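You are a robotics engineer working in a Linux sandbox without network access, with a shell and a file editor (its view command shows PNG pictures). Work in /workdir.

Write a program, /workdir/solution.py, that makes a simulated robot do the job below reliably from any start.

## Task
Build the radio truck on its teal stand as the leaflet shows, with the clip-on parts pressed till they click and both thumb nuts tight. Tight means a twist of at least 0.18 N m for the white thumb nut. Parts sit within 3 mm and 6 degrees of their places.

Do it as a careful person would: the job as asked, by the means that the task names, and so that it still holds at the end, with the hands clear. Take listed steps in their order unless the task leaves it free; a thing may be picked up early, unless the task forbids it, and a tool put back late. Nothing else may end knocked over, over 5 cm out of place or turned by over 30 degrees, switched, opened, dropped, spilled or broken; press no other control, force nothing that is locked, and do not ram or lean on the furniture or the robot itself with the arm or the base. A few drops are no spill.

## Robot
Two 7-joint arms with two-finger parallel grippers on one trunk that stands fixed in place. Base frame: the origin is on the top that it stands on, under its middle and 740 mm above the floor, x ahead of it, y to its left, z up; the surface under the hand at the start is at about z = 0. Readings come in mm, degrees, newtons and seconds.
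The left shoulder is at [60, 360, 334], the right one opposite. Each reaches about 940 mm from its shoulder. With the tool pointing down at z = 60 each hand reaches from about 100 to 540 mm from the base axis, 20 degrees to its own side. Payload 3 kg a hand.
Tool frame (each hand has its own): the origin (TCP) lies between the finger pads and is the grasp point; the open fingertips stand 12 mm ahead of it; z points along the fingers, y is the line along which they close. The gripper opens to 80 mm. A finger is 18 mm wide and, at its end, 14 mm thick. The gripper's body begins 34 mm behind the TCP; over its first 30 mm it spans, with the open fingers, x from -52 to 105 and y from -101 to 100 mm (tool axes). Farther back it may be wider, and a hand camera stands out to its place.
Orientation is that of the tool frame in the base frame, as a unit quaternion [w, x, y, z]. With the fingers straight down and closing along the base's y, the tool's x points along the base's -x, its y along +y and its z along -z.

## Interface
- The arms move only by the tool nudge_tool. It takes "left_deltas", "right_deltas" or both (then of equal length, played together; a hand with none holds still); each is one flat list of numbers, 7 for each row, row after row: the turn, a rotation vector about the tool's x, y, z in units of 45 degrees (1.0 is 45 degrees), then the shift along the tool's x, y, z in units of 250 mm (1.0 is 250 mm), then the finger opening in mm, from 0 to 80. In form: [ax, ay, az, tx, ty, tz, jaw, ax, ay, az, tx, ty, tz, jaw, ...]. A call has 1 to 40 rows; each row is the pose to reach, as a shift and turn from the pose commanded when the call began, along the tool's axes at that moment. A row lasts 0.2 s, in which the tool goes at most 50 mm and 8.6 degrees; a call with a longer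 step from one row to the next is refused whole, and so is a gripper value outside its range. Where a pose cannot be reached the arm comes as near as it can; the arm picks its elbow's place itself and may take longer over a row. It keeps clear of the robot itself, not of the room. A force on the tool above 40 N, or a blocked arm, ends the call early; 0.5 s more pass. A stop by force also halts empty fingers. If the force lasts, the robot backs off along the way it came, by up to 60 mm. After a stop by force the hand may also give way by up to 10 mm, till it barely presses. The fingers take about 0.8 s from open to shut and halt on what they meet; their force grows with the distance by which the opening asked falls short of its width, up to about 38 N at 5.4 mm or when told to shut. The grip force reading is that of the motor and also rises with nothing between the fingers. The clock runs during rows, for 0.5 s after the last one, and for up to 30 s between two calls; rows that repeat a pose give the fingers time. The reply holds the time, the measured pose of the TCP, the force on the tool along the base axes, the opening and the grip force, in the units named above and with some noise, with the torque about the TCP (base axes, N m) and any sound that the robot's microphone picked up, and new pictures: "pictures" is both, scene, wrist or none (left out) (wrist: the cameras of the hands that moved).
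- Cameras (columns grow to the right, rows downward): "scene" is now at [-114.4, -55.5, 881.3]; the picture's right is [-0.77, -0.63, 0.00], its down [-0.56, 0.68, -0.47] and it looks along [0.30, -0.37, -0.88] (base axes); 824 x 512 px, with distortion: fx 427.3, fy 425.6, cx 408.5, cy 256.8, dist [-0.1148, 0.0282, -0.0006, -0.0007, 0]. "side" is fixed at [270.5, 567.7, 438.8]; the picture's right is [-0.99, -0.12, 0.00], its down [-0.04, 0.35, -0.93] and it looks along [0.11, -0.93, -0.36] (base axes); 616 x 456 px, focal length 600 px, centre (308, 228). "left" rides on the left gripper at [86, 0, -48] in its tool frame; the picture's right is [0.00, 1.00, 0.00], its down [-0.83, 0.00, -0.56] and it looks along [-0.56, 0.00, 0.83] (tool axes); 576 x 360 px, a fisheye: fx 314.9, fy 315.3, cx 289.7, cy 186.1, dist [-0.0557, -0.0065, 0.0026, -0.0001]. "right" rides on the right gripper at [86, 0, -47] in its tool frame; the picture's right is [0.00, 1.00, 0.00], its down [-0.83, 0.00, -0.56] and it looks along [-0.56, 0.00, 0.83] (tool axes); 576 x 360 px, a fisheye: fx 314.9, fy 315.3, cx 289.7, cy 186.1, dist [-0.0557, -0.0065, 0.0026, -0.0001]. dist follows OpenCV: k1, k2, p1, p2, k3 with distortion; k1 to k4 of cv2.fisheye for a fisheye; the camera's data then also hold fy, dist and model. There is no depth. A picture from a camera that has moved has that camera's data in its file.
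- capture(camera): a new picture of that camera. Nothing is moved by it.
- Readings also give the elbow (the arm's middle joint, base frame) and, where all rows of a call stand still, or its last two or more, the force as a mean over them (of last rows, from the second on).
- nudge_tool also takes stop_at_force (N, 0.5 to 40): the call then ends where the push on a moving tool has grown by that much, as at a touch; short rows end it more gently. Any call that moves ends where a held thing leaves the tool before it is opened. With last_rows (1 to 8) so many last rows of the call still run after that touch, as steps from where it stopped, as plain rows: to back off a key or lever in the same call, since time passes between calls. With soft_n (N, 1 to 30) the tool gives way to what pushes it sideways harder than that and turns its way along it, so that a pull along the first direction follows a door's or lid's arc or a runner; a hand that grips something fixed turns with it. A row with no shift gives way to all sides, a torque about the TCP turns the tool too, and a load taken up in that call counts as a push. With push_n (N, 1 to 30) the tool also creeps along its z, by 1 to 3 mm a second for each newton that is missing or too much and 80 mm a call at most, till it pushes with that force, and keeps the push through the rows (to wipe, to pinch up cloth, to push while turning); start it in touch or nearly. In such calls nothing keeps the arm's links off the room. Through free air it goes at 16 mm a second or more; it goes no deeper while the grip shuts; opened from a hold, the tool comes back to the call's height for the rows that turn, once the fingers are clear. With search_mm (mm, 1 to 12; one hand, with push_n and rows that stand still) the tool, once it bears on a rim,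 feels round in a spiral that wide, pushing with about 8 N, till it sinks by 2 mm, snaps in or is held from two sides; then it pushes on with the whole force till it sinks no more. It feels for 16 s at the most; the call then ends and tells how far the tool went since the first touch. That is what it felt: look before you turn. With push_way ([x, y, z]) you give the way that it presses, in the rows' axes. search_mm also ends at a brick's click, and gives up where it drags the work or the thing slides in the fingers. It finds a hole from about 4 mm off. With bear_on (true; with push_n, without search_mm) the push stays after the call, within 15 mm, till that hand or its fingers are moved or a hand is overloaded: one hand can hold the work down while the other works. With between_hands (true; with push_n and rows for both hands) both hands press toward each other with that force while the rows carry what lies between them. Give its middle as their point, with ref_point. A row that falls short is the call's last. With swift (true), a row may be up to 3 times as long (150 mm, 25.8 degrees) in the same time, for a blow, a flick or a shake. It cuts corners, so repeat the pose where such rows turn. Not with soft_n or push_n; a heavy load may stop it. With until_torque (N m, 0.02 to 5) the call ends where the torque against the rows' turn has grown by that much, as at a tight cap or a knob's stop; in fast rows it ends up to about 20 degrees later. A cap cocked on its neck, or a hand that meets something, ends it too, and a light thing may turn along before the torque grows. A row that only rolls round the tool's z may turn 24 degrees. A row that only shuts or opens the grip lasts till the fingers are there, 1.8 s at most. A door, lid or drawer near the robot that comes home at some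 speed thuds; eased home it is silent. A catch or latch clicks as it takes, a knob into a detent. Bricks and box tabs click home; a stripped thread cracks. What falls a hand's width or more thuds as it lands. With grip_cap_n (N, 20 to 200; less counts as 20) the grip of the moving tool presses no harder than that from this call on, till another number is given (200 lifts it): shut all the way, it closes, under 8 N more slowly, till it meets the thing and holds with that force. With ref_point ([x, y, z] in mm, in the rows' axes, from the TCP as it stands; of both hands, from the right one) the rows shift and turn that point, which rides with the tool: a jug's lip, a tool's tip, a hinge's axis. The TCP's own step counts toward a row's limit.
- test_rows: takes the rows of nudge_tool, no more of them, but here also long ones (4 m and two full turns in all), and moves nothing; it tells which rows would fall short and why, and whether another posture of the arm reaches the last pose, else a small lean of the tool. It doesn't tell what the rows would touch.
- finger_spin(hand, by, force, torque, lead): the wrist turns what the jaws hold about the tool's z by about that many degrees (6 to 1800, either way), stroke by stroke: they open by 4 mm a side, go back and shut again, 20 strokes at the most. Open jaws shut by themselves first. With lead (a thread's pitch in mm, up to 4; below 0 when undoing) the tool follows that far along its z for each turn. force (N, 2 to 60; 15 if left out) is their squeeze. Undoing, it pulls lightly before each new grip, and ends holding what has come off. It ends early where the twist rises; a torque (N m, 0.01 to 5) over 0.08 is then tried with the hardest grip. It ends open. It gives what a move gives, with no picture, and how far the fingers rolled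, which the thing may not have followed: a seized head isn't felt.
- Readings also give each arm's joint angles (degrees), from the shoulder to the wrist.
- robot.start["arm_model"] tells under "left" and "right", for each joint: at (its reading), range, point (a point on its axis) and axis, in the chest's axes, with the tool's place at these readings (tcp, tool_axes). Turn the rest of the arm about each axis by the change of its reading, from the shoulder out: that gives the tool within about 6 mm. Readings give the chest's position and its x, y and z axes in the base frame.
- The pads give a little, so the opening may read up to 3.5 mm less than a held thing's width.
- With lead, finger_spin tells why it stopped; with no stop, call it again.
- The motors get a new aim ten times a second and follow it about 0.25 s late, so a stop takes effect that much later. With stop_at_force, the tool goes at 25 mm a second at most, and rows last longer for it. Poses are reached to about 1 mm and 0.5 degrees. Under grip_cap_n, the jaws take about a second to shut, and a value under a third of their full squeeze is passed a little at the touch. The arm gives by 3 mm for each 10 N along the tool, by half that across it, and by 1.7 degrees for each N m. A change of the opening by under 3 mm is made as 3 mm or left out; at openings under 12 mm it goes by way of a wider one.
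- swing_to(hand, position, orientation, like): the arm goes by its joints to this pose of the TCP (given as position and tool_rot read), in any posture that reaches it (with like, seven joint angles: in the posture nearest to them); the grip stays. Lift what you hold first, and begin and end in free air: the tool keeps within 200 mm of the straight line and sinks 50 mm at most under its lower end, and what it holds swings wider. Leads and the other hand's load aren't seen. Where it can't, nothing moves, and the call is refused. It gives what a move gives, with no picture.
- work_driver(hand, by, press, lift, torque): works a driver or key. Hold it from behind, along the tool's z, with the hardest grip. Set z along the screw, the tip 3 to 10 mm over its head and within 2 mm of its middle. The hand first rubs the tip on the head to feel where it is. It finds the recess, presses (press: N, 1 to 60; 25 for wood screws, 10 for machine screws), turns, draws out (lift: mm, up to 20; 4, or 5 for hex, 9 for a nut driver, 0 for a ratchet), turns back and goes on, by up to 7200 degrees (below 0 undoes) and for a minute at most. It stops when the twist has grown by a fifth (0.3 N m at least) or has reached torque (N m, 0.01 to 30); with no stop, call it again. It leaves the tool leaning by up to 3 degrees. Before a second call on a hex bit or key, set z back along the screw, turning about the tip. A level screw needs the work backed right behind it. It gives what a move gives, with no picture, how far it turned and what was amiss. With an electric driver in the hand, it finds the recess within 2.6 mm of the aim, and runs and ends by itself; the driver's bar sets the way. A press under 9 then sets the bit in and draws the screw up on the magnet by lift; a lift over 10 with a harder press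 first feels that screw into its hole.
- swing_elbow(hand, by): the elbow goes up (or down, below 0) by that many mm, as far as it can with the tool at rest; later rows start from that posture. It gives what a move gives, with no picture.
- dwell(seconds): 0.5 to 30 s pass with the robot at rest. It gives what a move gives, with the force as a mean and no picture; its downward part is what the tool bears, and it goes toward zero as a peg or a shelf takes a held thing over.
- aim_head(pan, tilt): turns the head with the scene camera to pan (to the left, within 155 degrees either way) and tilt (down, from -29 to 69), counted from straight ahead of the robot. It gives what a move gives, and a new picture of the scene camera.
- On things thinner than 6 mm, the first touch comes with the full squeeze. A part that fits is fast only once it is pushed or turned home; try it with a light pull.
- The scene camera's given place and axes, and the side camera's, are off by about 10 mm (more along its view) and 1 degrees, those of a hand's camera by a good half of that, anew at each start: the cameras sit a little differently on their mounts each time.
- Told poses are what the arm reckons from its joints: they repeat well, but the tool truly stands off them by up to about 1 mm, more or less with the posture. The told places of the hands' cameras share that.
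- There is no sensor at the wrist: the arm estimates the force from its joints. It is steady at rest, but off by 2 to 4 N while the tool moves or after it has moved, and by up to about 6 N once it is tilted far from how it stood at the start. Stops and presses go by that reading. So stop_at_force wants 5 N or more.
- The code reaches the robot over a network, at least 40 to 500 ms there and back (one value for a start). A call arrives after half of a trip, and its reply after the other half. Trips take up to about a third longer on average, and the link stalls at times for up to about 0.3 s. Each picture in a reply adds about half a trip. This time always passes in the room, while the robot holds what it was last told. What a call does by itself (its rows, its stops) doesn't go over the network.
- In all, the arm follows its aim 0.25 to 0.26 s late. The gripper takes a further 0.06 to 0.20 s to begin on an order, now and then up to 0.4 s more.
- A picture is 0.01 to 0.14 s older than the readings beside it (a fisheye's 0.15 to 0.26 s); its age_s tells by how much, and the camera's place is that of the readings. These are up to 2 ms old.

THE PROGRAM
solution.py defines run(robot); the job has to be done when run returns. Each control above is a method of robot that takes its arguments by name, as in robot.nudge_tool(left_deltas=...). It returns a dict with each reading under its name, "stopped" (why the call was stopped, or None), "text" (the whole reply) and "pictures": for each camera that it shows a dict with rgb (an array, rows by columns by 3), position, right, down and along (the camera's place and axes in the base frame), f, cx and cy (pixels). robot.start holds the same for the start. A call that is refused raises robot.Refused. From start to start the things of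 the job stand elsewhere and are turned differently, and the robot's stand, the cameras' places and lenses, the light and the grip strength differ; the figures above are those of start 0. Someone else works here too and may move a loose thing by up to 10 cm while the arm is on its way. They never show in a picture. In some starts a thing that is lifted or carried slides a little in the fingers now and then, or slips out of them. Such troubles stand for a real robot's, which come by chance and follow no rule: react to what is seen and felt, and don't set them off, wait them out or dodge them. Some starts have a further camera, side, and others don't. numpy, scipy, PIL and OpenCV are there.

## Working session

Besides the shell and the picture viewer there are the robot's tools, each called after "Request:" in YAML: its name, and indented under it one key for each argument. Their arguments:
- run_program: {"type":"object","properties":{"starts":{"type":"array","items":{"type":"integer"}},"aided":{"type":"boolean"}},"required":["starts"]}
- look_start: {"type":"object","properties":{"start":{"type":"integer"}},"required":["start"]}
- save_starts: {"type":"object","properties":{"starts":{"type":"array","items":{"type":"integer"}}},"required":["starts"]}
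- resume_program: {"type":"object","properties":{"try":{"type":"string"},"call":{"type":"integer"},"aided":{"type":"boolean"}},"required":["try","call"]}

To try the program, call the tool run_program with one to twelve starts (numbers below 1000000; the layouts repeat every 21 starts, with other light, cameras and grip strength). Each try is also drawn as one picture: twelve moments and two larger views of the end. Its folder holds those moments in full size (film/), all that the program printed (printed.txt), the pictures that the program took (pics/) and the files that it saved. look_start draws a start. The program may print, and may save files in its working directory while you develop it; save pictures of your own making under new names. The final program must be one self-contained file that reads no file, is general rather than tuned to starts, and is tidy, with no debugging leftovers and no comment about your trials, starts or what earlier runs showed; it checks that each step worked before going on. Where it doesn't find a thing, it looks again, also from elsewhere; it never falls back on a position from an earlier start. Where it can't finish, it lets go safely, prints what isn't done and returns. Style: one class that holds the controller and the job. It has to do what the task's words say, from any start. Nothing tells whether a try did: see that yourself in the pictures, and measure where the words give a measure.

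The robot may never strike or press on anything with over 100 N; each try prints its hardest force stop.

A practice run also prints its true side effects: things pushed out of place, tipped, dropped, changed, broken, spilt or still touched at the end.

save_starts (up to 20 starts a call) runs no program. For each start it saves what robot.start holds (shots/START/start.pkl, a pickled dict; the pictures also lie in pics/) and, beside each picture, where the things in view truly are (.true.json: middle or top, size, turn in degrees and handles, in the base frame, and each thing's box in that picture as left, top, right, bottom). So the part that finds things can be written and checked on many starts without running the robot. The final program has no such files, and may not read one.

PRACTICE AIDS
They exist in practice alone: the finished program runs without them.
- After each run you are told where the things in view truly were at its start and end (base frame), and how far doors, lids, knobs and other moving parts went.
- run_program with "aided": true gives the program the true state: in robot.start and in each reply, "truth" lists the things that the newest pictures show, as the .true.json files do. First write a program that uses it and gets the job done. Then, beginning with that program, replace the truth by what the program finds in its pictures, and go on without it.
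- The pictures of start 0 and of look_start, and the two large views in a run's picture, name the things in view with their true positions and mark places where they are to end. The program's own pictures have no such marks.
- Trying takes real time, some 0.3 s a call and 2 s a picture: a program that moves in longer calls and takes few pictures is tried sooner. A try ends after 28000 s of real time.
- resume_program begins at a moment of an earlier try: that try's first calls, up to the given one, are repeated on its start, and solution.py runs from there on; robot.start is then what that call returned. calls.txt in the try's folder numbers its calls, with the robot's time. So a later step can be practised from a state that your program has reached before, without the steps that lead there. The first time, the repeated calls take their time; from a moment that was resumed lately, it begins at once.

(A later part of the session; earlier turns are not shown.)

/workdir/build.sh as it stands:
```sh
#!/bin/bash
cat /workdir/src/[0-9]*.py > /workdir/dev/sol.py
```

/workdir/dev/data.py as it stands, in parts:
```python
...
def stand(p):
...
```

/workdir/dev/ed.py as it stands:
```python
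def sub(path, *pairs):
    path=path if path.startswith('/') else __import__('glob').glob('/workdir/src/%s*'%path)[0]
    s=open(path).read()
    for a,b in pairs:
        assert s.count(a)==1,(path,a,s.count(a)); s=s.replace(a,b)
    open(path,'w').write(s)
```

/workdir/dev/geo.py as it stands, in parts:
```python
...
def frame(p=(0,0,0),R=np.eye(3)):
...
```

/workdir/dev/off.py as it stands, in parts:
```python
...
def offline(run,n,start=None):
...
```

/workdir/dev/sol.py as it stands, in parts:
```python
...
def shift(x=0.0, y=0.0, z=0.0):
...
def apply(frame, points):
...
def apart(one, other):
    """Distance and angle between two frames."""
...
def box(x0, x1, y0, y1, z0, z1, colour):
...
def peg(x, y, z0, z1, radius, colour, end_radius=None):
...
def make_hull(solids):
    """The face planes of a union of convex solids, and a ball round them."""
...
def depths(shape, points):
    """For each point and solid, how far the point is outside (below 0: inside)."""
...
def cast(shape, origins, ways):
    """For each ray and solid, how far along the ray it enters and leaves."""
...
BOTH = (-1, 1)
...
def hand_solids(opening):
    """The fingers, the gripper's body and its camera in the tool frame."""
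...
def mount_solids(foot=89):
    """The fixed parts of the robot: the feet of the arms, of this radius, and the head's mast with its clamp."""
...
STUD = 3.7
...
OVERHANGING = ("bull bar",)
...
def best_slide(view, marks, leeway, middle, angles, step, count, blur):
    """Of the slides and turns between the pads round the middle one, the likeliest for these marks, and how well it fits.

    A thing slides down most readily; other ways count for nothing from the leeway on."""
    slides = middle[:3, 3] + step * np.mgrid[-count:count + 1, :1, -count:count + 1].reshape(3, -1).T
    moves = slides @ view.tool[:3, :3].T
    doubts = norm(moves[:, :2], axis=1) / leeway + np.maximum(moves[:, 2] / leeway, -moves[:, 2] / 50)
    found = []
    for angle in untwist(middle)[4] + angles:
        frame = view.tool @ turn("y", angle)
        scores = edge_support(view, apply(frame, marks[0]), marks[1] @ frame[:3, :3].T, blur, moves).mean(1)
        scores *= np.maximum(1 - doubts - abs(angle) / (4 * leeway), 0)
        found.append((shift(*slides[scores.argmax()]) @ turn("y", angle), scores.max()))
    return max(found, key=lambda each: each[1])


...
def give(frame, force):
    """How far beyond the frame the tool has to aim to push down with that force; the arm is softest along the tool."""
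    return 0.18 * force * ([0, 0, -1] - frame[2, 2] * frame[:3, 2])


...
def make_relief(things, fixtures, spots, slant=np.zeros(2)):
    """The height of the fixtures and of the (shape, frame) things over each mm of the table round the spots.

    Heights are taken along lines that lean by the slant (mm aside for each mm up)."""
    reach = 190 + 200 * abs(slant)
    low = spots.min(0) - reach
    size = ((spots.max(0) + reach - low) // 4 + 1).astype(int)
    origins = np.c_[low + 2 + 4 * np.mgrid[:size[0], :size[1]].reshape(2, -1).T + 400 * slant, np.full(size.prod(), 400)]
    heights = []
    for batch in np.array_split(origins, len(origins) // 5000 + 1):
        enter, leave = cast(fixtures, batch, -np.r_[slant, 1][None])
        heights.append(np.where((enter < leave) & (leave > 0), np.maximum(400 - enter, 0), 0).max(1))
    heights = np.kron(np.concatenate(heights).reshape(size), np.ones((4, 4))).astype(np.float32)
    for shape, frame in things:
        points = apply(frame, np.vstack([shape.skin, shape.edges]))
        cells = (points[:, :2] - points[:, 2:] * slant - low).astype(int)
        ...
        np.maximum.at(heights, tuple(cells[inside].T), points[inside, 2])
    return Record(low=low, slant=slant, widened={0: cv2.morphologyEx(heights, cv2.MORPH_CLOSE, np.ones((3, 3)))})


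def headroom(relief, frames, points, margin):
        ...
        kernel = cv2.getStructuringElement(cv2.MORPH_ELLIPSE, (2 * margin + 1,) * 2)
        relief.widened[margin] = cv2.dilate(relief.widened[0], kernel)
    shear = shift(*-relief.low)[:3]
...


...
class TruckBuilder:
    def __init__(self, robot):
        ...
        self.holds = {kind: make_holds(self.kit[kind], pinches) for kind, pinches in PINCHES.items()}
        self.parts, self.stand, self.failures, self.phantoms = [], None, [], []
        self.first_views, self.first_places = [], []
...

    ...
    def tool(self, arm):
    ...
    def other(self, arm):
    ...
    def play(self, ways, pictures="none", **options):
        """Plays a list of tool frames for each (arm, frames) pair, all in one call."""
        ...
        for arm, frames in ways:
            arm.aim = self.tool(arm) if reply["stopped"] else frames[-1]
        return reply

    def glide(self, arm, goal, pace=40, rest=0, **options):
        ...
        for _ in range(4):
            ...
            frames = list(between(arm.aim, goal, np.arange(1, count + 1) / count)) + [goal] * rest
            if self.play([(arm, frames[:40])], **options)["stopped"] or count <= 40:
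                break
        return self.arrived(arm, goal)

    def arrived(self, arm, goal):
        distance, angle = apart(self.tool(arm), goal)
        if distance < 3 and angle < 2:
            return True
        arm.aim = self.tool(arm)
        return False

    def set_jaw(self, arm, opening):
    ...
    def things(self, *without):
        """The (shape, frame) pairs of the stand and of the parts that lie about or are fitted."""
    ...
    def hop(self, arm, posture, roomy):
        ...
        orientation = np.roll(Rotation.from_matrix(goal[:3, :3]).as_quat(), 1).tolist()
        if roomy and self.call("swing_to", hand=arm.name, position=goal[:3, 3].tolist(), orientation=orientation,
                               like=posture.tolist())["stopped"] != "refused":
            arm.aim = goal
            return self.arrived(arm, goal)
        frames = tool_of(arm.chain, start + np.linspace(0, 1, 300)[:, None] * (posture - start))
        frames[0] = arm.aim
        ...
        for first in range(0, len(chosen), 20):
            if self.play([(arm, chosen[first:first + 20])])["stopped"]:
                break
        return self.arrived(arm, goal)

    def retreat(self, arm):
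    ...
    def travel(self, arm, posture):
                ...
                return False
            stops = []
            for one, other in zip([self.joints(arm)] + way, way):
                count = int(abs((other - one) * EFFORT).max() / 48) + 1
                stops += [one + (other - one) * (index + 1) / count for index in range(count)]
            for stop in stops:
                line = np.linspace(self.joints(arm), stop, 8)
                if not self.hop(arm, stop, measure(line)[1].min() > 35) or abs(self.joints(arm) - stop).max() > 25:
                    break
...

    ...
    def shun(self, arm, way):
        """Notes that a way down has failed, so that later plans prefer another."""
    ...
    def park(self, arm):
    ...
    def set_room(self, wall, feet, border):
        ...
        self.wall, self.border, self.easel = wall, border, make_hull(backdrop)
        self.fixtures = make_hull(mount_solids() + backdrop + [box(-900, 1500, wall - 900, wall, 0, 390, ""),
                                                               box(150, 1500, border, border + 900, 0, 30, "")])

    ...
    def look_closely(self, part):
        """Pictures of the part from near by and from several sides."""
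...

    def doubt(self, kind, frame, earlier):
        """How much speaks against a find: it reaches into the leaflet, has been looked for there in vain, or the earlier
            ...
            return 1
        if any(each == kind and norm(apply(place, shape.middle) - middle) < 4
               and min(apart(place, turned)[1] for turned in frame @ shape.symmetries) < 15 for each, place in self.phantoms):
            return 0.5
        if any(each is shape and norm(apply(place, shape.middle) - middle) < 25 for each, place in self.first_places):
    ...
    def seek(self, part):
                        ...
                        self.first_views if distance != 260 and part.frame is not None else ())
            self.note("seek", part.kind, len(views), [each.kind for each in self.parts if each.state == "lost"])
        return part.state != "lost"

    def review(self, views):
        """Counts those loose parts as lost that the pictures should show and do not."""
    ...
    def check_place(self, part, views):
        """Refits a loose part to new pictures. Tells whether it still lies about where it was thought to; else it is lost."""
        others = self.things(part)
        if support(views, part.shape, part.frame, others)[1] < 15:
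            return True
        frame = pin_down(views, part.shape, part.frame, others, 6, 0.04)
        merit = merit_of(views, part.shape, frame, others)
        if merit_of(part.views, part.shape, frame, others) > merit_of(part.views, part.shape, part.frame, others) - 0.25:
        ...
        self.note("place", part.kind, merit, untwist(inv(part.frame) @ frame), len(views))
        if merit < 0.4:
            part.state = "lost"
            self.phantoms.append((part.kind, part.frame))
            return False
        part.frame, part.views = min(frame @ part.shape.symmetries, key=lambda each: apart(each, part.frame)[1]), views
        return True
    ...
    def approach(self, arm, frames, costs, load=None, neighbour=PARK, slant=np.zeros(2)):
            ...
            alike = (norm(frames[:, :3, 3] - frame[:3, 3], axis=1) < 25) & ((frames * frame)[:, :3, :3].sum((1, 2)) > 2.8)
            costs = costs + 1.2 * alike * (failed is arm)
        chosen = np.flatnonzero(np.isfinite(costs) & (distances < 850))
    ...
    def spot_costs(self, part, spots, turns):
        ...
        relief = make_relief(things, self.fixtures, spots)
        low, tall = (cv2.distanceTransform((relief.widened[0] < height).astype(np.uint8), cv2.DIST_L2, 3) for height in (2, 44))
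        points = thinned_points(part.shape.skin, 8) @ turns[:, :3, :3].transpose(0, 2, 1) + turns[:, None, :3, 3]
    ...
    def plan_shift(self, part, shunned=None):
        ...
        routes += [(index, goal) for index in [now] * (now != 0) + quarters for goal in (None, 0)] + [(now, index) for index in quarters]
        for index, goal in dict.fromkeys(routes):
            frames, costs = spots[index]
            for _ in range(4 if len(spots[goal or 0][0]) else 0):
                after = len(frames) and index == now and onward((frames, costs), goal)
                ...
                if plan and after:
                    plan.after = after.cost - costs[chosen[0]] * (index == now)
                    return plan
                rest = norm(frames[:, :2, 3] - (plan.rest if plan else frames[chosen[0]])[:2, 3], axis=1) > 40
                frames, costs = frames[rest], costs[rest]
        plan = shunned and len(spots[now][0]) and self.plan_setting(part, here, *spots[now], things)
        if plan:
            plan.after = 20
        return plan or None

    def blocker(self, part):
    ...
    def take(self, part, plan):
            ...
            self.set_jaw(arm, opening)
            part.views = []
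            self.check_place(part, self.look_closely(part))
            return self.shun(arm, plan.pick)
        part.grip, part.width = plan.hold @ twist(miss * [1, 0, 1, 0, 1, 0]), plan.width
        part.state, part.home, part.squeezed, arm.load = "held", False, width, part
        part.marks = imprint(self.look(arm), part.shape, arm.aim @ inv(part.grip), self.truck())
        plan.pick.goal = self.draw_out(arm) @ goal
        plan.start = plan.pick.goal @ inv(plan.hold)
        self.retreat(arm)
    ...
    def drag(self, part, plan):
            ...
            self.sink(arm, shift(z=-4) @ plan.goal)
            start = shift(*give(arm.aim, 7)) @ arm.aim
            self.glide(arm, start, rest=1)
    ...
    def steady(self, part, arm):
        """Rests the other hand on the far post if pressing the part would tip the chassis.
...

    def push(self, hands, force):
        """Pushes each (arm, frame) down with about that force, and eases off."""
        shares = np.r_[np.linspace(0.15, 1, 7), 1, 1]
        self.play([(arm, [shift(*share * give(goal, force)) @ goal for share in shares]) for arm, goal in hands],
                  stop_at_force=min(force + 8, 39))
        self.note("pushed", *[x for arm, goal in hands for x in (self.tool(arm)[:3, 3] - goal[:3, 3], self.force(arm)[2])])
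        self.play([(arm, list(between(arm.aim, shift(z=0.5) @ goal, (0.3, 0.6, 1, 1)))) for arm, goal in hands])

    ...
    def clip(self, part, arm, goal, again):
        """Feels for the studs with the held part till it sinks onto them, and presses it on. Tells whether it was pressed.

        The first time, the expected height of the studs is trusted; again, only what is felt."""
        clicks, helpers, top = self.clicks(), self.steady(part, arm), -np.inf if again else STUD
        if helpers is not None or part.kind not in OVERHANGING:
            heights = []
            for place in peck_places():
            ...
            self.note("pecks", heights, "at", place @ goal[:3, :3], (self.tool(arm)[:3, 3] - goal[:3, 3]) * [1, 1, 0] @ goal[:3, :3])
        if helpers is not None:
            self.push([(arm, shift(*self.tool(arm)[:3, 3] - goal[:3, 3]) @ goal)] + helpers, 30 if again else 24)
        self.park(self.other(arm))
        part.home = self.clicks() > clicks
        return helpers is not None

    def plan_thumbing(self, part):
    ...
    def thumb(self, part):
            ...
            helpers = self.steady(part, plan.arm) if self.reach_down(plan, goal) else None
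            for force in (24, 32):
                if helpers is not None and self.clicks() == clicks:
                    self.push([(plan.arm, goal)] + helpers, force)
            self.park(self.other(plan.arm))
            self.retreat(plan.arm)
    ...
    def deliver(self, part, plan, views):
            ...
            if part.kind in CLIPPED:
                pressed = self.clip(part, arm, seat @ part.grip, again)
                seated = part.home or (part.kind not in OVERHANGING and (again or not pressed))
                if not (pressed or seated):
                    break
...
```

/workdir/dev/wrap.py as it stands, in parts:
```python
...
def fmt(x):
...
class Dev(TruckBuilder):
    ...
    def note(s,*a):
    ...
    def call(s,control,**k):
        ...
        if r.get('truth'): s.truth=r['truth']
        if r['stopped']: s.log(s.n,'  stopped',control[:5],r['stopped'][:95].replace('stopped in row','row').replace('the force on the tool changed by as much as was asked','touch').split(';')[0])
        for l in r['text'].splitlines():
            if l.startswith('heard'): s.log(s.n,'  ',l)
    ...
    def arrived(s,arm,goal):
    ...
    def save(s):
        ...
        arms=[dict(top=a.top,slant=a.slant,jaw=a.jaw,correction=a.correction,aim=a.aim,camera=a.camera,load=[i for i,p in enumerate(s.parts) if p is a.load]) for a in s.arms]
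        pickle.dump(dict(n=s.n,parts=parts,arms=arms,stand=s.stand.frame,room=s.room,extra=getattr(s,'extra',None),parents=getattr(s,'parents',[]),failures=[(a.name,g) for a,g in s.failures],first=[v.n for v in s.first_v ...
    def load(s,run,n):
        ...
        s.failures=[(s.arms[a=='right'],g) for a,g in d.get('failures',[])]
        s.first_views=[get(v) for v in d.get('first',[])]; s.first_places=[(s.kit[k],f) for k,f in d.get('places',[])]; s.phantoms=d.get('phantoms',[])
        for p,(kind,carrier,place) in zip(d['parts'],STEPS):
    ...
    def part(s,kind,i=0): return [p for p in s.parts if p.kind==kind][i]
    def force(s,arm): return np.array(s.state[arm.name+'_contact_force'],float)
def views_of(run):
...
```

```bash
cd /workdir; sed -n 60,165p src/20_parts.py | cut -c1-170
```

```text
SOLIDS = {
    "stand": stand_solids(),
    "chassis": chassis_solids(),
    "motor": [box(-8.8, 8.8, -13, 13, 0, 4.8, "metal"), disc(-7.8, 11.6, 11.2, 8.4, "metal"),
              disc(-12.8, -7.8, 11.2, 8.4, "blue"), disc(12.4, 19.6, 11.2, 5.4, "brass")],
    "battery": [box(-22.6, 22.6, -13.1, 13.1, 0.4, 16.2, "green")],
    "receiver": [box(-10.8, 10.8, -15.8, 15.8, 0, 16, "blue")]
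                + [box(-7.2, 7.2, y - 1.1, y + 1.1, 15, 16.2, "hole") for y in (-9, -3, 3, 9)] + sockets(9),
    "geared axle": axle_solids(True),
    "plain axle": axle_solids(False),
    "bumper": [box(-8, 8, -26, 26, 0, 12, "black"), box(-16.3, -8, -28.8, 28.8, 0, 12.6, "black")]
              + [box(-16.7, -15, s * 15.7, s * 26.3, 2.5, 9, "red") for s in BOTH] + sockets(12),
    "bull bar": [box(-8, 8, -25.9, 25.9, 0, 8, "metal"), box(8, 16.8, -28.6, 28.6, 0, 12.5, "metal")]
                + hoop(12.8, 17.1, 12.5, 35.3, 2.5, "metal") + sockets(12),
    "body": body_solids(),
    "spare wheel": [peg(0, 0, 3, 15, 26.8, "black"), peg(0, 0, 0, 3, 24, "black", 26.8),
                    peg(0, 0, 15, 17.9, 26.8, "black", 24), peg(0, 0, -0.1, 18.1, 16.4, "yellow"),
                    peg(0, 0, -0.2, 18.2, 3.6, "hole")],
    "nut": [peg(0, 0, 0, 13.6, 12.9, "white"), peg(0, 0, -0.1, 13.7, 4.9, "brass"), peg(0, 0, -0.2, 13.8, 3.1, "hole")],
    "roll bar": [box(-8.8, 8.8, -26.8, 26.8, 0, 7.9, "black")] + hoop(0, 22, 7.9, 55, 3.3, "black") + sockets(12),
    "seat": [box(-12.9, 12.9, -16.9, 16.9, 0, 11.6, "yellow"),
             slab([(-12.5, 11.6), (-5, 11.6), (-8.8, 32), (-14.9, 32)], -16.6, 16.6, "yellow")] + sockets(9),
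    "exhaust": [peg(0, 0, 0, 26.4, 7, "metal"), peg(0, 0, 26.4, 28.8, 7, "metal", 4.1), peg(0, 0, 28.8, 41.9, 4.1, "metal"),
                peg(0, 0, -0.1, 1, 3.1, "hole")],
    "aerial": [peg(0, 0, 0, 17.4, 6.9, "orange"), peg(0, 0, 17.4, 82.6, 1.3, "orange"), peg(0, 0, 82.6, 91.2, 2.9, "orange")],
    "cab": [slab([(-34.7, 0), (34.7, 0), (34.7, 22.5), (23.2, 48.3), (-34.7, 48.3)], -26.8, 26.8, "red")]
           + [stud(0, s * 15.8, 48.3) for s in BOTH],
    "beacon": [peg(0, 0, 0, 12, 7.3, "amber"), peg(0, 0, 12, 15.4, 7.3, "amber", 6), peg(0, 0, -0.1, 1, 3.1, "hole")],
}

# Where the polished exhaust mirrors the lights when it lies; its outline is faint, for there it mirrors the table.
GLEAM = [peg(0, 0, 1, 26, 2.3, "white"), peg(0, 0, 29.5, 41, 1.5, "white")]


def spins(axis, count):
    return np.array([turn(axis, 360 * index / count) for index in range(count)])


def flipped(frames, flip):
    return np.concatenate([frames, frames @ flip])


SYMMETRIES = dict.fromkeys(SOLIDS, spins("z", 1))
SYMMETRIES.update(dict.fromkeys(("battery", "receiver", "roll bar"), spins("z", 2)))
SYMMETRIES.update(dict.fromkeys(("exhaust", "aerial", "beacon"), spins("z", 24)))
SYMMETRIES.update({kind: flipped(spins("z", 24), shift(z=height) @ turn("y", 180))
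                   for kind, height in (("spare wheel", 17.9), ("nut", 13.6))})
SYMMETRIES.update({"geared axle": spins("y", 24), "plain axle": flipped(spins("y", 24), turn("z", 180))})


def hand_solids(opening):
    """The fingers, the gripper's body and its camera in the tool frame."""
    solids = []
    for s in BOTH:
        y0, y1 = s * opening / 2, s * (opening / 2 + 14)
        knuckle = box(-11, 11, y0 + s * 2, y1 + s * 12, -36, -22, "")[0]
        solids += [box(-9, 9, y0, y1, -6, 12, "finger"), (np.vstack([box(-9, 9, y0, y1, -6, -5, "")[0], knuckle]), "finger")]
    return solids + [slab([(-19, -33), (19, -33), (32, -62), (32, -110), (-32, -110), (-32, -62)], -103, 103, "palm"),
                     box(-53, -28, -16, 16, -83, -41, "palm"), peg(0, 0, -260, -100, 52, "palm"),
                     slab([(71, -64), (92, -44), (113, -65), (92, -85)], -17, 17, "camera"),
                     rod((28, 0, -93), (78, 0, -71), 9, "camera")]


# The edges of a finger's dark pad that the hand's camera sees, in the tool frame with the fingers shut.
PAD_EDGES = np.array([[(8.8, 9.5, -3), (8.8, 9.5, 9)], [(7.3, 9.05, -4.3), (-3, 8.75, -4.4)], [(8.8, 2.3, 10.7), (8.8, 8.3, 10.7)]])


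def mount_solids(foot=89):
    """The fixed parts of the robot: the feet of the arms, of this radius, and the head's mast with its clamp."""
    solids = [peg(5, 0, 0, 54, 47, ""), peg(5, 0, 54, 86, 43, ""), box(-80, 74, -26, 26, 86, 108, ""),
              rod((-22, 0, 108), (-170, 0, 860), 38, ""), peg(-140, 0, 820, 980, 90, "")]
    for s in BOTH:
        heel = [(x, s * 360 + t * y, z) for t in BOTH for x, y, top in ((62, 96, 12), (-95, 72, 12), (60, 64, 140), (-95, 52, 80))
                for z in (0, top)]
        solids += [peg(60, s * 360, 0, 155, foot, ""), peg(60, s * 360, 140, 290, 62, ""), (np.array(heel, float), "")]
    return solids


def backdrop_solids(feet, back):
    """Leaflets that lean back from their feet (x, and the span in y), with their props, and the wall at x = back."""
    return ([slab([(x, 0), (x + 165, 268), (x + 400, 268), (x + 400, 0)], y0, y1, "") for x, y0, y1 in feet]
            + [box(back, back + 900, -2000, 2000, 0, 2000, "")])


# In the leaflet's order: each part, what it goes on, and where on that.
STEPS = (("chassis", "stand", (0, 0, 34)), ("motor", "chassis", (-57.6, 0, 8)), ("battery", "chassis", (-9.7, 0, 8)),
         ("receiver", "chassis", (37, 0, 8)), ("geared axle", "chassis", (-72, 0, 19)), ("plain axle", "chassis", (72, 0, 19)),
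         ("bumper", "chassis", (-110, 0, 8)), ("bull bar", "chassis", (110, 0, 8)), ("body", "chassis", (0, 0, 22.6)),
         ("spare wheel", "body", (-90, 0, 13.8)), ("nut", "chassis", (-90, 0, 54.3)), ("nut", "chassis", (90, 0, 53.6)),
         ("roll bar", "body", (-48, 0, 14.2)), ("seat", "body", (-9.6, 0, 17)), ("exhaust", "body", (53.2, -16, 31.3)),
         ("aerial", "body", (53.2, 16, 31.3)), ("cab", "body", (1, 0, 13.8)), ("beacon", "cab", (0, -15.8, 48.5)),
         ("beacon", "cab", (0, 15.8, 48.5)))
CLIPPED = ("motor", "receiver", "bumper", "bull bar", "roll bar", "seat", "exhaust", "aerial", "cab", "beacon")
# How high a part stands over its seat while it rests on top of the studs.
STUD = 3.7
# The pitch of the posts' thread, and how far above its seat a nut begins on it.
PITCH, THREAD = 1.0, 6.0
# How far above its seat a part first meets what it goes on; studs stand 4 mm high.
ENTRIES = {"chassis": 7, "battery": 6, "geared axle": 12, "plain axle": 12, "body": 37, "spare wheel": 28, "nut": 11}
# Parts that hide their seat from the hand's camera.
HIDING = ("chassis", "body", "spare wheel", "nut", "cab")
# Parts far out on the chassis, which tips off its stand unless its other end is held down while they are pressed.
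OUTBOARD = ("motor", "bumper", "bull bar")
# Parts that would fall off if they were let go before they click.
OVERHANGING = ("bull bar",)
```

```bash
cd /workdir; awk '$1>=505 && $1<=800' runs/060_start4/log.txt | cut -c1-190; grep -h "short by" -r runs/062*/printed.txt | head -3
```

```text
510 -- bull bar 1 578s
510 == bull bar right 2.67 [13 0 9 0 56 0] 8.00 4.00 [33 56]
514 place bull bar 0.67 [-0.0 0.2 2.8 0.3 -0.1 -0.0] 1
516 place bull bar 0.37 [0.0 -0.5 0.0 -0.1 -0.0 0.0] 2
541 found bull bar 1.27 [513.0 -651.7 11.9] [1.0 -0.0 0.0]
541 seek bull bar 11 []
541 -- bull bar 2 606s
541 == bull bar right 2.81 [12 0 13 0 64 0] 8.00 4.00 [25 64]
543 place bull bar 0.64 [-0.6 0.1 -0.1 -0.4 0.1 -0.0] 6
545 place bull bar 0.68 [0.3 1.6 0.8 0.8 -0.1 0.2] 7
547 shut 57.10 57.20 35.80 [-0.3 -0.1 -0.2 -0.0 0.0 0.1]
553 SLID [-4.0 2.0 -2.2]
553 carrier [-0.6 -0.0 -0.4 -0.0 -0.2 0.2] [0.30 239]
555 carrier [-0.7 0.4 -0.8 0.0 -0.2 0.3] [0.33 488]
557 carrier [-0.8 0.4 -0.8 0.0 -0.2 0.3] [0.36 717]
558 steady 0.00
564 pecks [1.34] at [0.0 0.0 0.0] [0.1 0.3 0.2]
565 pushed [0.3 -0.4 -1.0] 16.80 [0.9 0.1 0.1] 17.60
572 carrier [-0.9 0.5 -1.0 0.0 -0.2 0.3] [0.36 942]
573 steady 0.00
599 pecks [0.1 0.7 0.5 1.0 0.4 0.8 0.5 0.6 0.9 1.3 0.8 0.5 0.4 0.8 0.8 1.0 1.0 0.9 2.0 2.3 2.4] at [0.0 0.0 0.0] [-0.0 0.1 -0.1]
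600 pushed [-0.1 -1.0 -1.7] 17.10 [0.7 0.3 0.1] 21.20
607 carrier [-0.9 0.5 -1.0 0.0 -0.2 0.2] [0.34 1172]
608 steady 0.00
634 pecks [1.1 0.9 1.4 0.6 1.2 1.5 1.2 0.8 1.3 1.8 1.3 0.5 0.6 0.8 1.2 1.8 1.4 1.2 0.9 0.7 1.4] at [0.0 0.0 0.0] [0.2 -0.2 0.5]
635 pushed [-0.2 -0.4 -1.6] 17.40 [-0.0 0.2 0.1] 21.50
642 put back
648   stopped nudge row 2 (right hand): touch
651 -- bull bar 3 797s
651 shift bull bar right 0.63 2.58 [281.32 -630.40]
653 place bull bar 0.45 [-0.1 0.5 35.9 -179.6 0.7 -0.4] 1
653 replan [21.70 179.64]
653 shift bull bar right 0.41 2.58 [435.58 -671.14]
655 place bull bar 0.63 [0.5 1.4 -0.6 -0.5 -0.1 0.0] 2
657 place bull bar 0.50 [0.1 4.8 0.1 0.0 -0.0 0.0] 3
659 shut 57.50 57.20 35.90 [-0.1 -0.5 0.3 -0.1 0.1 -0.0]
666   SLIP  []
693 found bull bar 1.19 [438.8 -667.3 5.6] [0.8 0.0 -0.6]
693 seek bull bar 12 []
693 shift bull bar right 8.16 2.09 [441.19 -652.62]
696 place bull bar 0.57 [0.2 0.0 -0.2 0.1 -0.1 -0.1] 6
698 place bull bar 0.68 [-0.1 0.0 0.0 -0.0 -0.0 -0.1] 7
699   stopped nudge row 2 (right hand): touch
699 shift bull bar right 9.35 2.09 [441.19 -652.62]
703 place bull bar 0.55 [-0.1 0.0 -0.1 -0.1 -0.1 -0.1] 7
705 place bull bar 0.63 [0.1 0.1 0.0 0.0 -0.1 -0.1] 7
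706   stopped nudge row 2 (right hand): touch
706 shift bull bar right 10.40 2.09 [441.19 -652.62]
710 place bull bar 0.58 [0.2 0.0 -0.1 0.0 -0.1 -0.0] 7
712 place bull bar 0.65 [0.1 0.5 1.5 0.6 0.1 -0.7] 7
713   stopped nudge row 2 (right hand): touch
713 shift bull bar right 0.27 7.64 [429.25 -645.73]
718 place bull bar 1.01 [-0.5 -0.4 -0.2 -0.7 0.0 0.6] 7
720 place bull bar 0.90 [-0.8 -0.8 -1.0 -2.1 -0.1 1.6] 7
722 shut 57.50 57.20 35.90 [-0.3 -0.2 0.3 -0.1 -0.0 -0.2]
729   stopped nudge row 3 (right hand): touch
732 no plan bull bar [429.2 -645.7 11.1] [0.8 0.0 -0.5]
740 place bull bar 0.65 [1.5 1.2 1.0 2.3 0.1 -1.6] 4
740 review aerial 0.36
740 -- bull bar 4 881s
740 shift bull bar right 5.61 2.21 [442.80 -658.63]
743 place bull bar 0.95 [0.2 1.1 -0.3 0.2 0.1 -0.1] 5
745 place bull bar 0.72 [-0.1 -0.4 0.1 0.1 0.1 -0.0] 6
747 shut 57.50 57.20 36.10 [-0.1 0.4 0.3 0.1 -0.2 -0.2]
755   stopped nudge row 2 (right hand): touch
758 == bull bar right 2.21 [11 0 17 0 32 0] 8.00 4.00 [32 32]
760 place bull bar 0.58 [-0.0 -0.5 0.0 0.0 0.0 -0.8] 1
762 place bull bar 0.53 [-0.0 0.1 -0.1 -0.0 0.1 0.2] 2
764 shut 57.10 57.20 36.00 [-0.3 -0.1 0.3 0.1 -0.2 -0.0]
770 carrier [0.3 -0.2 -0.1 -0.1 -0.0 -0.3] [0.45 234]
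772 carrier [-0.0 0.3 -0.5 -0.0 -0.0 -0.7] [0.47 399]
774 carrier [-0.1 0.4 -0.7 0.0 -0.1 -0.7] [0.48 545]
775 steady 0.00
781 pecks [1.38] at [0.0 0.0 0.0] [0.0 0.4 0.0]
782    heard: snap
782 pushed [0.0 -0.3 -1.1] 22.50 [0.5 0.3 0.1] 17.60
790 -- body 1 926s
790 shift body right 0.25 1.79 [339.05 -594.27]
792 place body 1.11 [0.2 0.1 -0.6 -0.1 -0.1 -0.1] 6
794 place body 0.99 [0.1 0.1 -0.3 0.1 -0.1 -0.0] 7
796 shut 55.10 55.40 35.40 [0.0 0.3 -0.2 0.1 0.2 -0.0]
```

```bash
cd /workdir/dev; cat off.py; ls ../runs/060_start4/state69*.pkl ../runs/060_start4/state7[01]*.pkl; grep -n "^ *69[5-9]\|^ *70[5-6]" ../runs/060_start4/calls.txt | cut -c1-220; cat multi.py | head -30
```

```text
from wrap import *
from fake import Fake
def offline(run,n,start=None):
    d=glob.glob(f'/workdir/runs/{run}*')[0]; b=Dev(Fake((start if start is not None else int(d.split('start')[-1]))%21)); b.load(run,n); b.loud=True
    for a in b.arms: b.robot.q[a.name]=PARK.copy()
    b.state.update(b.robot.reply()); return b
def why(b,part,targets,around=None,there=None,lean=180,tag=''):
    h=b.holds[part.kind]; starts=part.frame@part.shape.symmetries; picks,places=starts[:,None]@h.frames,targets[:40,None]@h.frames
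    ex=np.where(-places[...,2,2]<np.cos(np.radians(lean)),np.inf,0)
    bd=h.costs+least_costs(h,starts,0,75)+least_costs(h,targets,0,min(lean,75)); g=np.flatnonzero(np.isfinite(bd))
    sp=lambda F:np.vstack([F[:,:2,3]-part.shape.radius-30,F[:,:2,3]+part.shape.radius+30])
    A=make_relief(b.things(part) if around is None else around,b.fixtures,sp(starts)); B=make_relief(b.things(part) if there is None else there,b.fixtures,sp(targets))
    g=np.random.default_rng(0).permutation(g)[:max(60,2400//len(picks))]
    t,_=room_costs(A,picks[:,g],h.widths[g],TAKING); l,_=room_costs(B,places[:,g],h.widths[g],LEAVING); f=np.array([hold_fits(h,i) for i in g])
    ft,fl=np.isfinite(t).any(0)&f,np.isfinite(l).any(0)&f; s=''
    for a in b.arms:
        s+=' %s pick %d place %d'%(a.name,sum(b.approach(a,picks[:,g[i]],t[:,i],(part.shape,inv(h.frames[g[i]])),PARK) is not None for i in np.flatnonzero(ft)[:20]),sum(b.approach(a,places[:,g[i]],l[:,i],(part.shape,inv(h.frames[g[i]])),PARK) is not None for i in np.flatnonzero(fl)[:20]))
    print(tag,part.kind,part.frame[:3,3].round(),'n',len(g),'take',ft.sum(),'leave',fl.sum(),'all',(ft&fl).sum(),s,flush=True)
../runs/060_start4/state693.pkl
../runs/060_start4/state699.pkl
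../runs/060_start4/state706.pkl
../runs/060_start4/state713.pkl
695:695 1417.8 s swing_to
696:696 1419.2 s nudge_tool
697:697 1421.0 s nudge_tool
698:698 1421.9 s nudge_tool
699:699 1424.6 s nudge_tool
705:705 1433.7 s nudge_tool
706:706 1436.4 s nudge_tool
"multi.py RUN:n:kind[:r] ... -> m1.png (overlay tiles)"
import sys,subprocess,cv2,numpy as np
from wrap import *
from sv import sheet
SH={}; V={}; ims=[]; S=int(__import__('os').environ.get('S',330)); cols=int(__import__('os').environ.get('C',5))
for a in sys.argv[1:]:
    run,ns,kind,*rest=a.split(':'); r=int(rest[0]) if rest else 80; vs=V.get(run) or V.setdefault(run,views_of(run))
    for n in map(int,ns.split(',')):
        v=dress(min(vs,key=lambda v:abs(v.n-n))); im=np.clip(255*(v.rgb[...,::-1]/np.percentile(v.rgb,99))**0.75,0,255).astype(np.uint8)
        th=[(SH.get(k) or SH.setdefault(k,make_shape(SOLIDS[k])),T,st,k) for k,T,st in v.things]
        c=np.array([288,180.]); z=S/2/r
        m=sorted([(st!='held',norm(T[:3,3]-v.tool[:3,3]),i) for i,(s,T,st,k) in enumerate(th) if k==kind.replace('_',' ')])
        if m: s,T=th[m[0][2]][:2]; c=project(v,apply(T,s.middle))
        M=np.array([[z,0,0],[0,z,0.]]); M[:,2]=z*(r-c); im=cv2.warpAffine(im,M,(S,S),flags=cv2.INTER_CUBIC if z>1 else cv2.INTER_AREA)
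        for s,T,st,k in th if len(rest)<2 else []:
            if norm(T[:3,3]-v.tool[:3,3])>330: continue
            pts=seen_edges(v,s,T,[(a,b) for a,b,_,_ in th if b is not T and norm(b[:3,3]-T[:3,3])<150],250)[0]
            for p in project(v,pts)@M[:,:2].T+M[:,2]: cv2.circle(im,(int(round(p[0])),int(round(p[1]))),int(z>1.5),(0,255,0) if st=='held' else (255,0,255),-1)
        cv2.putText(im,run.split('start')[-1]+':'+str(v.n),(3,14),0,0.5,(0,255,255),1); ims.append(im)
sheet(ims,min(cols,len(ims)),'/workdir/m1.png')
```

```bash
cd /workdir/dev; cat > /tmp/a.py <<'E'
import sys; sys.path.insert(0,'/workdir/dev')
from off import *
b=offline('060_start4',693); p=b.part('bull bar')
print('wall',b.wall,'stand',b.stand.frame[:2,3],b.room[1])
for v in views_of('060_start4'):
    if v.n in(698,705,712):
        T=shift(z=-40)@v.tool
        print(v.n,T[:3,3],'z',T[:3,2],'y',T[:3,1],'open',v.opening)
        for c,name in hand_solids(v.opening):
            P=apply(T,c); print('  ',name,'zmin %.1f'%P[:,2].min(),'wall %.1f'%(P[:,1].min()-b.wall),'easel %.1f'%depths(b.easel,P).min())
print([(q.kind,q.frame[:3,3].round()) for q in b.parts if q.state=='loose'])
E
../py /tmp/a.py | cut -c1-420 | head -40; S=400 C=3 ../py multi.py 060_start4:696,698,712:bull_bar:170
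```

```text
wall -839.8203909315189 stand [ 325.55 -300.82] [(np.float64(514.5), np.float64(84.67960906848111), np.float64(768.1796090684811)), (np.float64(525.0), np.float64(-582.8203909315189), np.float64(-150.3203909315189)), (np.float64(540.0), np.float64(113.17960906848111), np.float64(768.1796090684811)), (np.float64(562.5), np.float64(119.17960906848111), np.float64(768.1796090684811))]
698 [ 432.8 -677.4   19. ] z [ 0.24  0.4  -0.89] y [-0.86  0.51 -0.  ] open 44.9
   finger zmin 4.2 wall 134.7 easel 94.3
   finger zmin 19.3 wall 115.1 easel 101.1
   finger zmin 4.2 wall 164.5 easel 95.7
   finger zmin 19.2 wall 152.1 easel 107.0
   palm zmin 39.4 wall 41.9 easel 145.5
   palm zmin 68.3 wall 142.6 easel 96.6
   palm zmin 83.6 wall 10.9 easel 125.0
   camera zmin 15.4 wall 41.6 easel 165.7
   camera zmin 40.2 wall 66.9 easel 147.5
705 [ 433.3 -677.    19. ] z [ 0.23  0.4  -0.89] y [-0.87  0.5   0.  ] open 44.9
   finger zmin 4.1 wall 135.3 easel 93.7
   finger zmin 19.1 wall 115.6 easel 100.5
   finger zmin 4.3 wall 164.8 easel 95.5
   finger zmin 19.3 wall 152.1 easel 106.7
   palm zmin 39.0 wall 42.4 easel 144.5
   palm zmin 68.2 wall 142.8 easel 96.1
   palm zmin 83.5 wall 10.2 easel 124.7
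   camera zmin 15.3 wall 41.6 easel 165.8
   camera zmin 40.1 wall 66.9 easel 147.5
712 [ 432.9 -677.2   19.1] z [ 0.23  0.4  -0.89] y [-0.87  0.5   0.  ] open 44.9
   finger zmin 4.2 wall 135.1 easel 93.9
   finger zmin 19.2 wall 115.4 easel 100.7
   finger zmin 4.4 wall 164.6 easel 95.9
   finger zmin 19.4 wall 151.9 easel 107.1
   palm zmin 39.1 wall 42.2 easel 144.7
   palm zmin 68.3 wall 142.6 easel 96.4
   palm zmin 83.6 wall 10.0 easel 124.9
   camera zmin 15.4 wall 41.4 easel 166.0
   camera zmin 40.2 wall 66.7 easel 147.7
[('bull bar', array([ 448., -652.,   12.])), ('body', array([ 354., -594.,   -0.])), ('spare wheel', array([490., -10.,   0.])), ('nut', array([ 340., -100.,    0.])), ('nut', array([ 267., -121.,   -0.])), ('roll bar', array([176., -75.,  10.])), ('seat', array([ 444., -130.,    0.])), ('exhaust', array([276.,   5.,   6.])), ('aerial', array([394., -40.,  -0.])), ('cab', array([ 454., -481.,   -1.])), ('beacon', arr
```

View /workdir/m1.png

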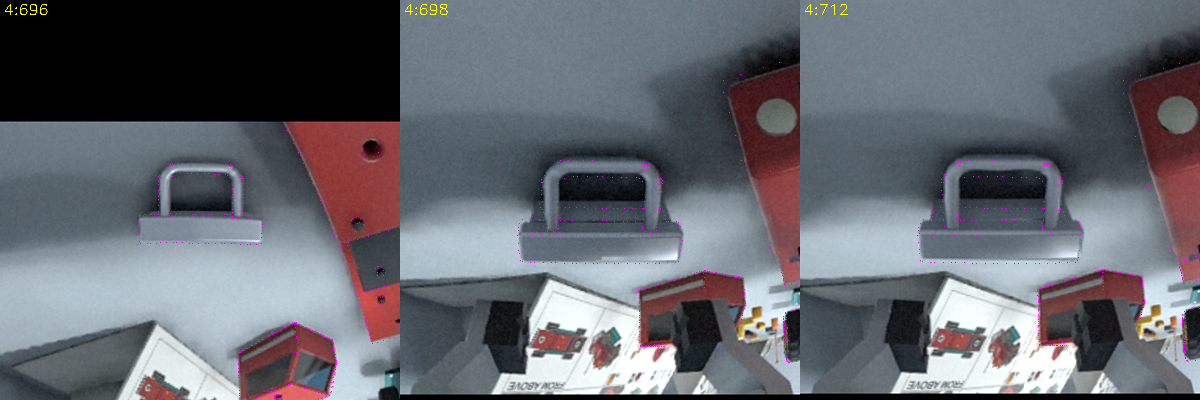

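```bash
cd /workdir/dev; cat > /tmp/e.py <<'E'
import sys; sys.path.insert(0,'/workdir/dev')
from ed import sub
# 1 feet
sub('20_',('''def backdrop_solids(feet, back):''','''# The space round the arms' feet, into which the robot does not let its hands go.
BARRED = [peg(60, s * 360, 0, 170, 101, "barred") for s in BOTH]


def backdrop_solids(feet, back):'''))
sub('45_',('''    heights = []
    for batch in np.array_split(origins, len(origins) // 5000 + 1):
        enter, leave = cast(fixtures, batch, -np.r_[slant, 1][None])
        heights.append(np.where((enter < leave) & (leave > 0), np.maximum(400 - enter, 0), 0).max(1))
    heights = np.kron(np.concatenate(heights).reshape(size), np.ones((4, 4))).astype(np.float32)
''','''    tops = []
    for batch in np.array_split(origins, len(origins) // 5000 + 1):
        enter, leave = cast(fixtures, batch, -np.r_[slant, 1][None])
        tops.append(np.where((enter < leave) & (leave > 0), np.maximum(400 - enter, 0), 0))
    heights, barred = (np.kron((np.vstack(tops) * chosen).max(1).reshape(size), np.ones((4, 4))).astype(np.float32)
                       for chosen in (fixtures.colours != "barred", fixtures.colours == "barred"))
'''),
('''    return Record(low=low, slant=slant, widened={0: cv2.morphologyEx(heights, cv2.MORPH_CLOSE, np.ones((3, 3)))})''',
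 '''    return Record(low=low, slant=slant, heights=cv2.morphologyEx(heights, cv2.MORPH_CLOSE, np.ones((3, 3))), barred=barred, widened={})'''),
('''relief.widened[margin] = cv2.dilate(relief.widened[0], kernel)''','''relief.widened[margin] = np.maximum(cv2.dilate(relief.heights, kernel), relief.barred)'''))
sub('60_',('''(relief.widened[0] < height)''','''(relief.heights < height)'''),
('''costs = costs + 1.2 * alike''','''costs = costs + 2 * alike'''),
('''        for index, goal in dict.fromkeys(routes):
            frames, costs = spots[index]
''','''        found = []
        for index, goal in dict.fromkeys(routes):
            frames, costs = spots[index]
'''),
('''                    plan.after = after.cost - costs[chosen[0]] * (index == now)
                    return plan
''','''                    plan.after = after.cost - costs[chosen[0]] * (index == now)
                    found.append((plan.cost + plan.after + 3 * (goal is not None), plan))
                    break
'''),
('''                frames, costs = frames[rest], costs[rest]
        plan = shunned''','''                frames, costs = frames[rest], costs[rest]
            if found and found[-1][1].cost < 5:
                break
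        if found:
            return min(found, key=lambda pair: pair[0])[1]
        plan = shunned'''))
sub('50_',('''make_hull(mount_solids() + backdrop + [box(-900, 1500, wall - 900, wall, 0, 390, ""),
                                                               box(150, 1500, border, border + 900, 0, 30, "")])''',
'''make_hull(mount_solids() + BARRED + backdrop + [box(-900, 1500, wall - 900, wall, 0, 390, ""),
                                                                        box(150, 1500, border, border + 900, 0, 30, "")])'''),
('''            arm.aim = self.tool(arm) if reply["stopped"] else frames[-1]
''','''            arm.aim = self.tool(arm) if reply["stopped"] or "short by" in reply["text"] else frames[-1]
'''),
('''        distance, angle = apart(self.tool(arm), goal)
        if distance < 3 and angle < 2:
            return True
        arm.aim = self.tool(arm)
        return False
''','''        """Whether the tool stands at the goal. If it is farther from its aim than the arm gives, it has lost that aim."""
        if max(np.divide(apart(self.tool(arm), arm.aim), (12, 5))) > 1:
            arm.aim = self.tool(arm)
        return max(np.divide(apart(self.tool(arm), goal), (3, 2))) < 1
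'''),
('''            if self.play([(arm, frames[:40])], **options)["stopped"] or count <= 40:
                break''','''            self.play([(arm, frames[:40])], **options)
            if count <= 40 or arm.aim is not frames[39]:
                break'''),
('''        if roomy and self.call("swing_to", hand=arm.name, position=goal[:3, 3].tolist(), orientation=orientation,
                               like=posture.tolist())["stopped"] != "refused":
            arm.aim = goal
            return self.arrived(arm, goal)
''','''        if roomy:
            reply = self.call("swing_to", hand=arm.name, position=goal[:3, 3].tolist(), orientation=orientation, like=posture.tolist())
            if reply["stopped"] != "refused":
                arm.aim = self.tool(arm) if reply["stopped"] else goal
                return self.arrived(arm, goal)
'''),
('''            if self.play([(arm, chosen[first:first + 20])])["stopped"]:
                break
''','''            self.play([(arm, chosen[first:first + 20])])
            if arm.aim is not chosen[first:first + 20][-1]:
                break
'''),
('''self.parts, self.stand, self.failures, self.phantoms = [], None, [], []''','''self.parts, self.stand, self.failures, self.missed, self.phantoms = [], None, [], [], []'''))
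# 3 check_place
sub('55_',('''    def doubt(self, kind, frame, earlier):''','''    def listed(self, places, kind, frame):
        """Whether this place of a part is among the (kind, frame) pairs."""
        shape = self.kit[kind]
        return any(each == kind and norm(apply(place - frame, shape.middle)) < 4
                   and min(apart(place, turned)[1] for turned in frame @ shape.symmetries) < 15 for each, place in places)

    def doubt(self, kind, frame, earlier):'''),
('''        if any(each == kind and norm(apply(place, shape.middle) - middle) < 4
               and min(apart(place, turned)[1] for turned in frame @ shape.symmetries) < 15 for each, place in self.phantoms):
''','''        if self.listed(self.phantoms, kind, frame):
'''),
('''            self.note("seek", part.kind, len(views), [each.kind for each in self.parts if each.state == "lost"])
''','''            self.note("seek", part.kind, len(views), [each.kind for each in self.parts if each.state == "lost"])
        if part.state == "lost":
            self.phantoms = [(kind, frame) for kind, frame in self.phantoms if kind != part.kind]
'''),
('''        """Refits a loose part to new pictures. Tells whether it still lies about where it was thought to; else it is lost."""
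        others = self.things(part)
''','''        """Refits a loose part to new pictures. Tells whether it still lies about where it was thought to; else it is lost.

        A single picture has to show it well if it was just put there, and counts for nothing against a place found twice."""
        others, single = self.things(part), len(views) == 1
        least = 0.4 if not single else 0 if self.listed(self.missed, part.kind, part.frame) else 0.4 if part.views else 0.55
'''),
('''        if merit < 0.4:
            part.state = "lost"
            self.phantoms.append((part.kind, part.frame))
            return False
''','''        if merit < least:
            part.state = "lost"
            (self.missed if single else self.phantoms).append((part.kind, part.frame))
            return False
'''))
sub('70_',('''            part.views = []
            self.check_place(part, self.look_closely(part))
            return self.shun(arm, plan.pick)
''','''            part.views = []
            if width < 2:
                part.state = "lost"
                self.phantoms.append((part.kind, part.frame))
            else:
                self.check_place(part, self.look_closely(part))
            return self.shun(arm, plan.pick)
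'''))
# 2 push
sub('75_',('''    def push(self, hands, force):
        """Pushes each (arm, frame) down with about that force, and eases off."""
        shares = np.r_[np.linspace(0.15, 1, 7), 1, 1]
        self.play([(arm, [shift(*share * give(goal, force)) @ goal for share in shares]) for arm, goal in hands],
                  stop_at_force=min(force + 8, 39))
        self.note("pushed", *[x for arm, goal in hands for x in (self.tool(arm)[:3, 3] - goal[:3, 3], self.force(arm)[2])])
''','''    def push(self, hands, level):
        """Pushes each (arm, frame) down, and eases off. Till there is a click it pushes harder, if the first has sunk to the level."""
        clicks = self.clicks()
        for first, last, rows in ((2, 17, 7), (19, 23, 3), (25, 29, 3)):
            forces = np.r_[np.linspace(first, last, rows), last, last]
            reply = self.play([(arm, [shift(*give(goal, force)) @ goal for force in forces]) for arm, goal in hands], stop_at_force=32)
            self.note("pushed", *[x for arm, goal in hands for x in (self.tool(arm)[:3, 3] - goal[:3, 3], self.force(arm)[2])])
            borne = max(self.state[arm.name + "_contact_force"][2] for arm, _ in hands)
            if reply["stopped"] or self.clicks() > clicks or borne > 27 or self.tool(hands[0][0])[2, 3] > level:
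                break
'''),
('''        """Feels for the studs with the held part till it sinks onto them, and presses it on. Tells whether it was pressed.

        The first time, the expected height of the studs is trusted; again, only what is felt."""
        clicks, helpers, top = self.clicks(), self.steady(part, arm), -np.inf if again else STUD
''','''        """Feels for the studs with the held part till it sinks onto them, and presses it on.

        The first time, the expected height of the studs is trusted; again, only what is felt.
        Tells whether it was pressed, and whether it sank."""
        clicks, helpers, top, height = self.clicks(), self.steady(part, arm), -np.inf if again else STUD, STUD
'''),
('''            self.push([(arm, shift(*self.tool(arm)[:3, 3] - goal[:3, 3]) @ goal)] + helpers, 30 if again else 24)
        self.park(self.other(arm))
        part.home = self.clicks() > clicks
        return helpers is not None
''','''            self.push([(arm, shift(*self.tool(arm)[:3, 3] - goal[:3, 3]) @ goal)] + helpers, goal[2, 3] + 1.8)
            height = min(height, self.tool(arm)[2, 3] - goal[2, 3] + 1)
        self.park(self.other(arm))
        part.home = self.clicks() > clicks
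        return helpers is not None, height < STUD - 1.4
'''),
('''            for force in (24, 32):
                if helpers is not None and self.clicks() == clicks:
                    self.push([(plan.arm, goal)] + helpers, force)
''','''            if helpers is not None:
                self.push([(plan.arm, goal)] + helpers, goal[2, 3] + 2.5)
'''),
('''                pressed = self.clip(part, arm, seat @ part.grip, again)
                seated = part.home or (part.kind not in OVERHANGING and (again or not pressed))
''','''                pressed, sunk = self.clip(part, arm, seat @ part.grip, again)
                seated = part.home or (part.kind not in OVERHANGING and (again or sunk or not pressed))
'''))
sub('45_',('''    return 0.18 * force * (''','''    return 0.26 * force * ('''))
sub('70_',('''give(arm.aim, 7)''','''give(arm.aim, 5)'''))
sub('/workdir/dev/wrap.py',('''.split(';')[0])
''','''.split(';')[0],*[fmt(s.force(a)) for a in s.arms if a.name+'_deltas' in k or k.get('hand')==a.name])
'''),('phantoms=s.phantoms,','phantoms=s.phantoms,missed=s.missed,'),("s.phantoms=d.get('phantoms',[])","s.phantoms=d.get('phantoms',[]); s.missed=d.get('missed',[])"))
E
../py /tmp/e.py && cd .. && ./build.sh && grep -n "widened\|give(" src/*.py dev/t_fail.py | cut -c1-150; grep -h "pushed" runs/060*/log.txt | awk '{print $5,$6}' | tr -d ']' | sort -k2 -n | awk '{printf "%s/%s ",$1,$2}'; grep -h " place " runs/060*/log.txt | awk '$NF==1{print $(NF-7)}' | sort -n | tr '\n' ' '
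```

```text
src/45_grip.py:81:def give(frame, force):
src/45_grip.py:130:    return Record(low=low, slant=slant, heights=cv2.morphologyEx(heights, cv2.MORPH_CLOSE, np.ones((3, 3))), barred=barred, widened
src/45_grip.py:135:    if margin not in relief.widened:
src/45_grip.py:137:        relief.widened[margin] = np.maximum(cv2.dilate(relief.heights, kernel), relief.barred)
src/45_grip.py:143:        rooms.append((z - relief.widened[margin][x.astype(np.int32), y.astype(np.int32)]).min(1))
src/70_handle.py:106:            start = shift(*give(arm.aim, 5)) @ arm.aim
src/75_seat.py:51:            reply = self.play([(arm, [shift(*give(goal, force)) @ goal for force in forces]) for arm, goal in hands], stop_at_force=
dev/t_fail.py:9:    r=make_relief([],b.fixtures,np.array([[140,-500],[460,250.]])); h=r.widened[0]; g=np.argwhere(h>1); q=P(g+r.low); ok=(q>=0).all(1)
1.1/10.70 -0.1/11.20 -0.4/12.70 -1.2/13.00 -1.0/13.40 -0.3/13.50 -0.2/13.60 -0.1/13.70 -0.2/13.90 -1.0/14.10 -1.6/14.20 -0.9/14.40 -2.1/14.40 0.8/14.50 0.1/14.80 -1.3/15.00 -1.4/15.10 -1.6/15.30 -0.5/15.40 -1.0/15.40 -1.4/15.60 -1.6/15.80 -1.6/15.80 -0.4/16.10 -0.5/16.80 -1.0/16.80 -0.8/16.90 -1.7/17.10 -1.6/17.40 -1.6/17.80 -1.3/18.30 -1.0/18.40 -1.2/18.70 -1.1/18.80 -0.4/18.90 -0.3/19.00 -1.5/19.00 -0.9/19.10 -1.8/19.10 -1.1/19.30 -1.5/19.50 -0.2/19.60 -1.2/20.20 -0.8/20.30 -1.3/20.60 -0.2/20.70 -0.2/21.30 -1.5/21.30 -1.2/22.20 -1.7/22.30 -1.1/22.50 -1.3/22.80 -1.5/22.80 -2.2/23.70 -0.8/25.80 0.0/27.50 0.03 0.45 0.53 0.58 0.62 0.63 0.65 0.65 0.67 0.67 0.67 0.68 0.73 0.74 0.74 0.77 0.78 0.80 0.81 0.85 0.85 0.86 0.92 0.92 0.99 1.00 1.01 1.01 1.02 1.03 1.03 1.05 1.07 1.12 1.16 1.19 1.21 
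```

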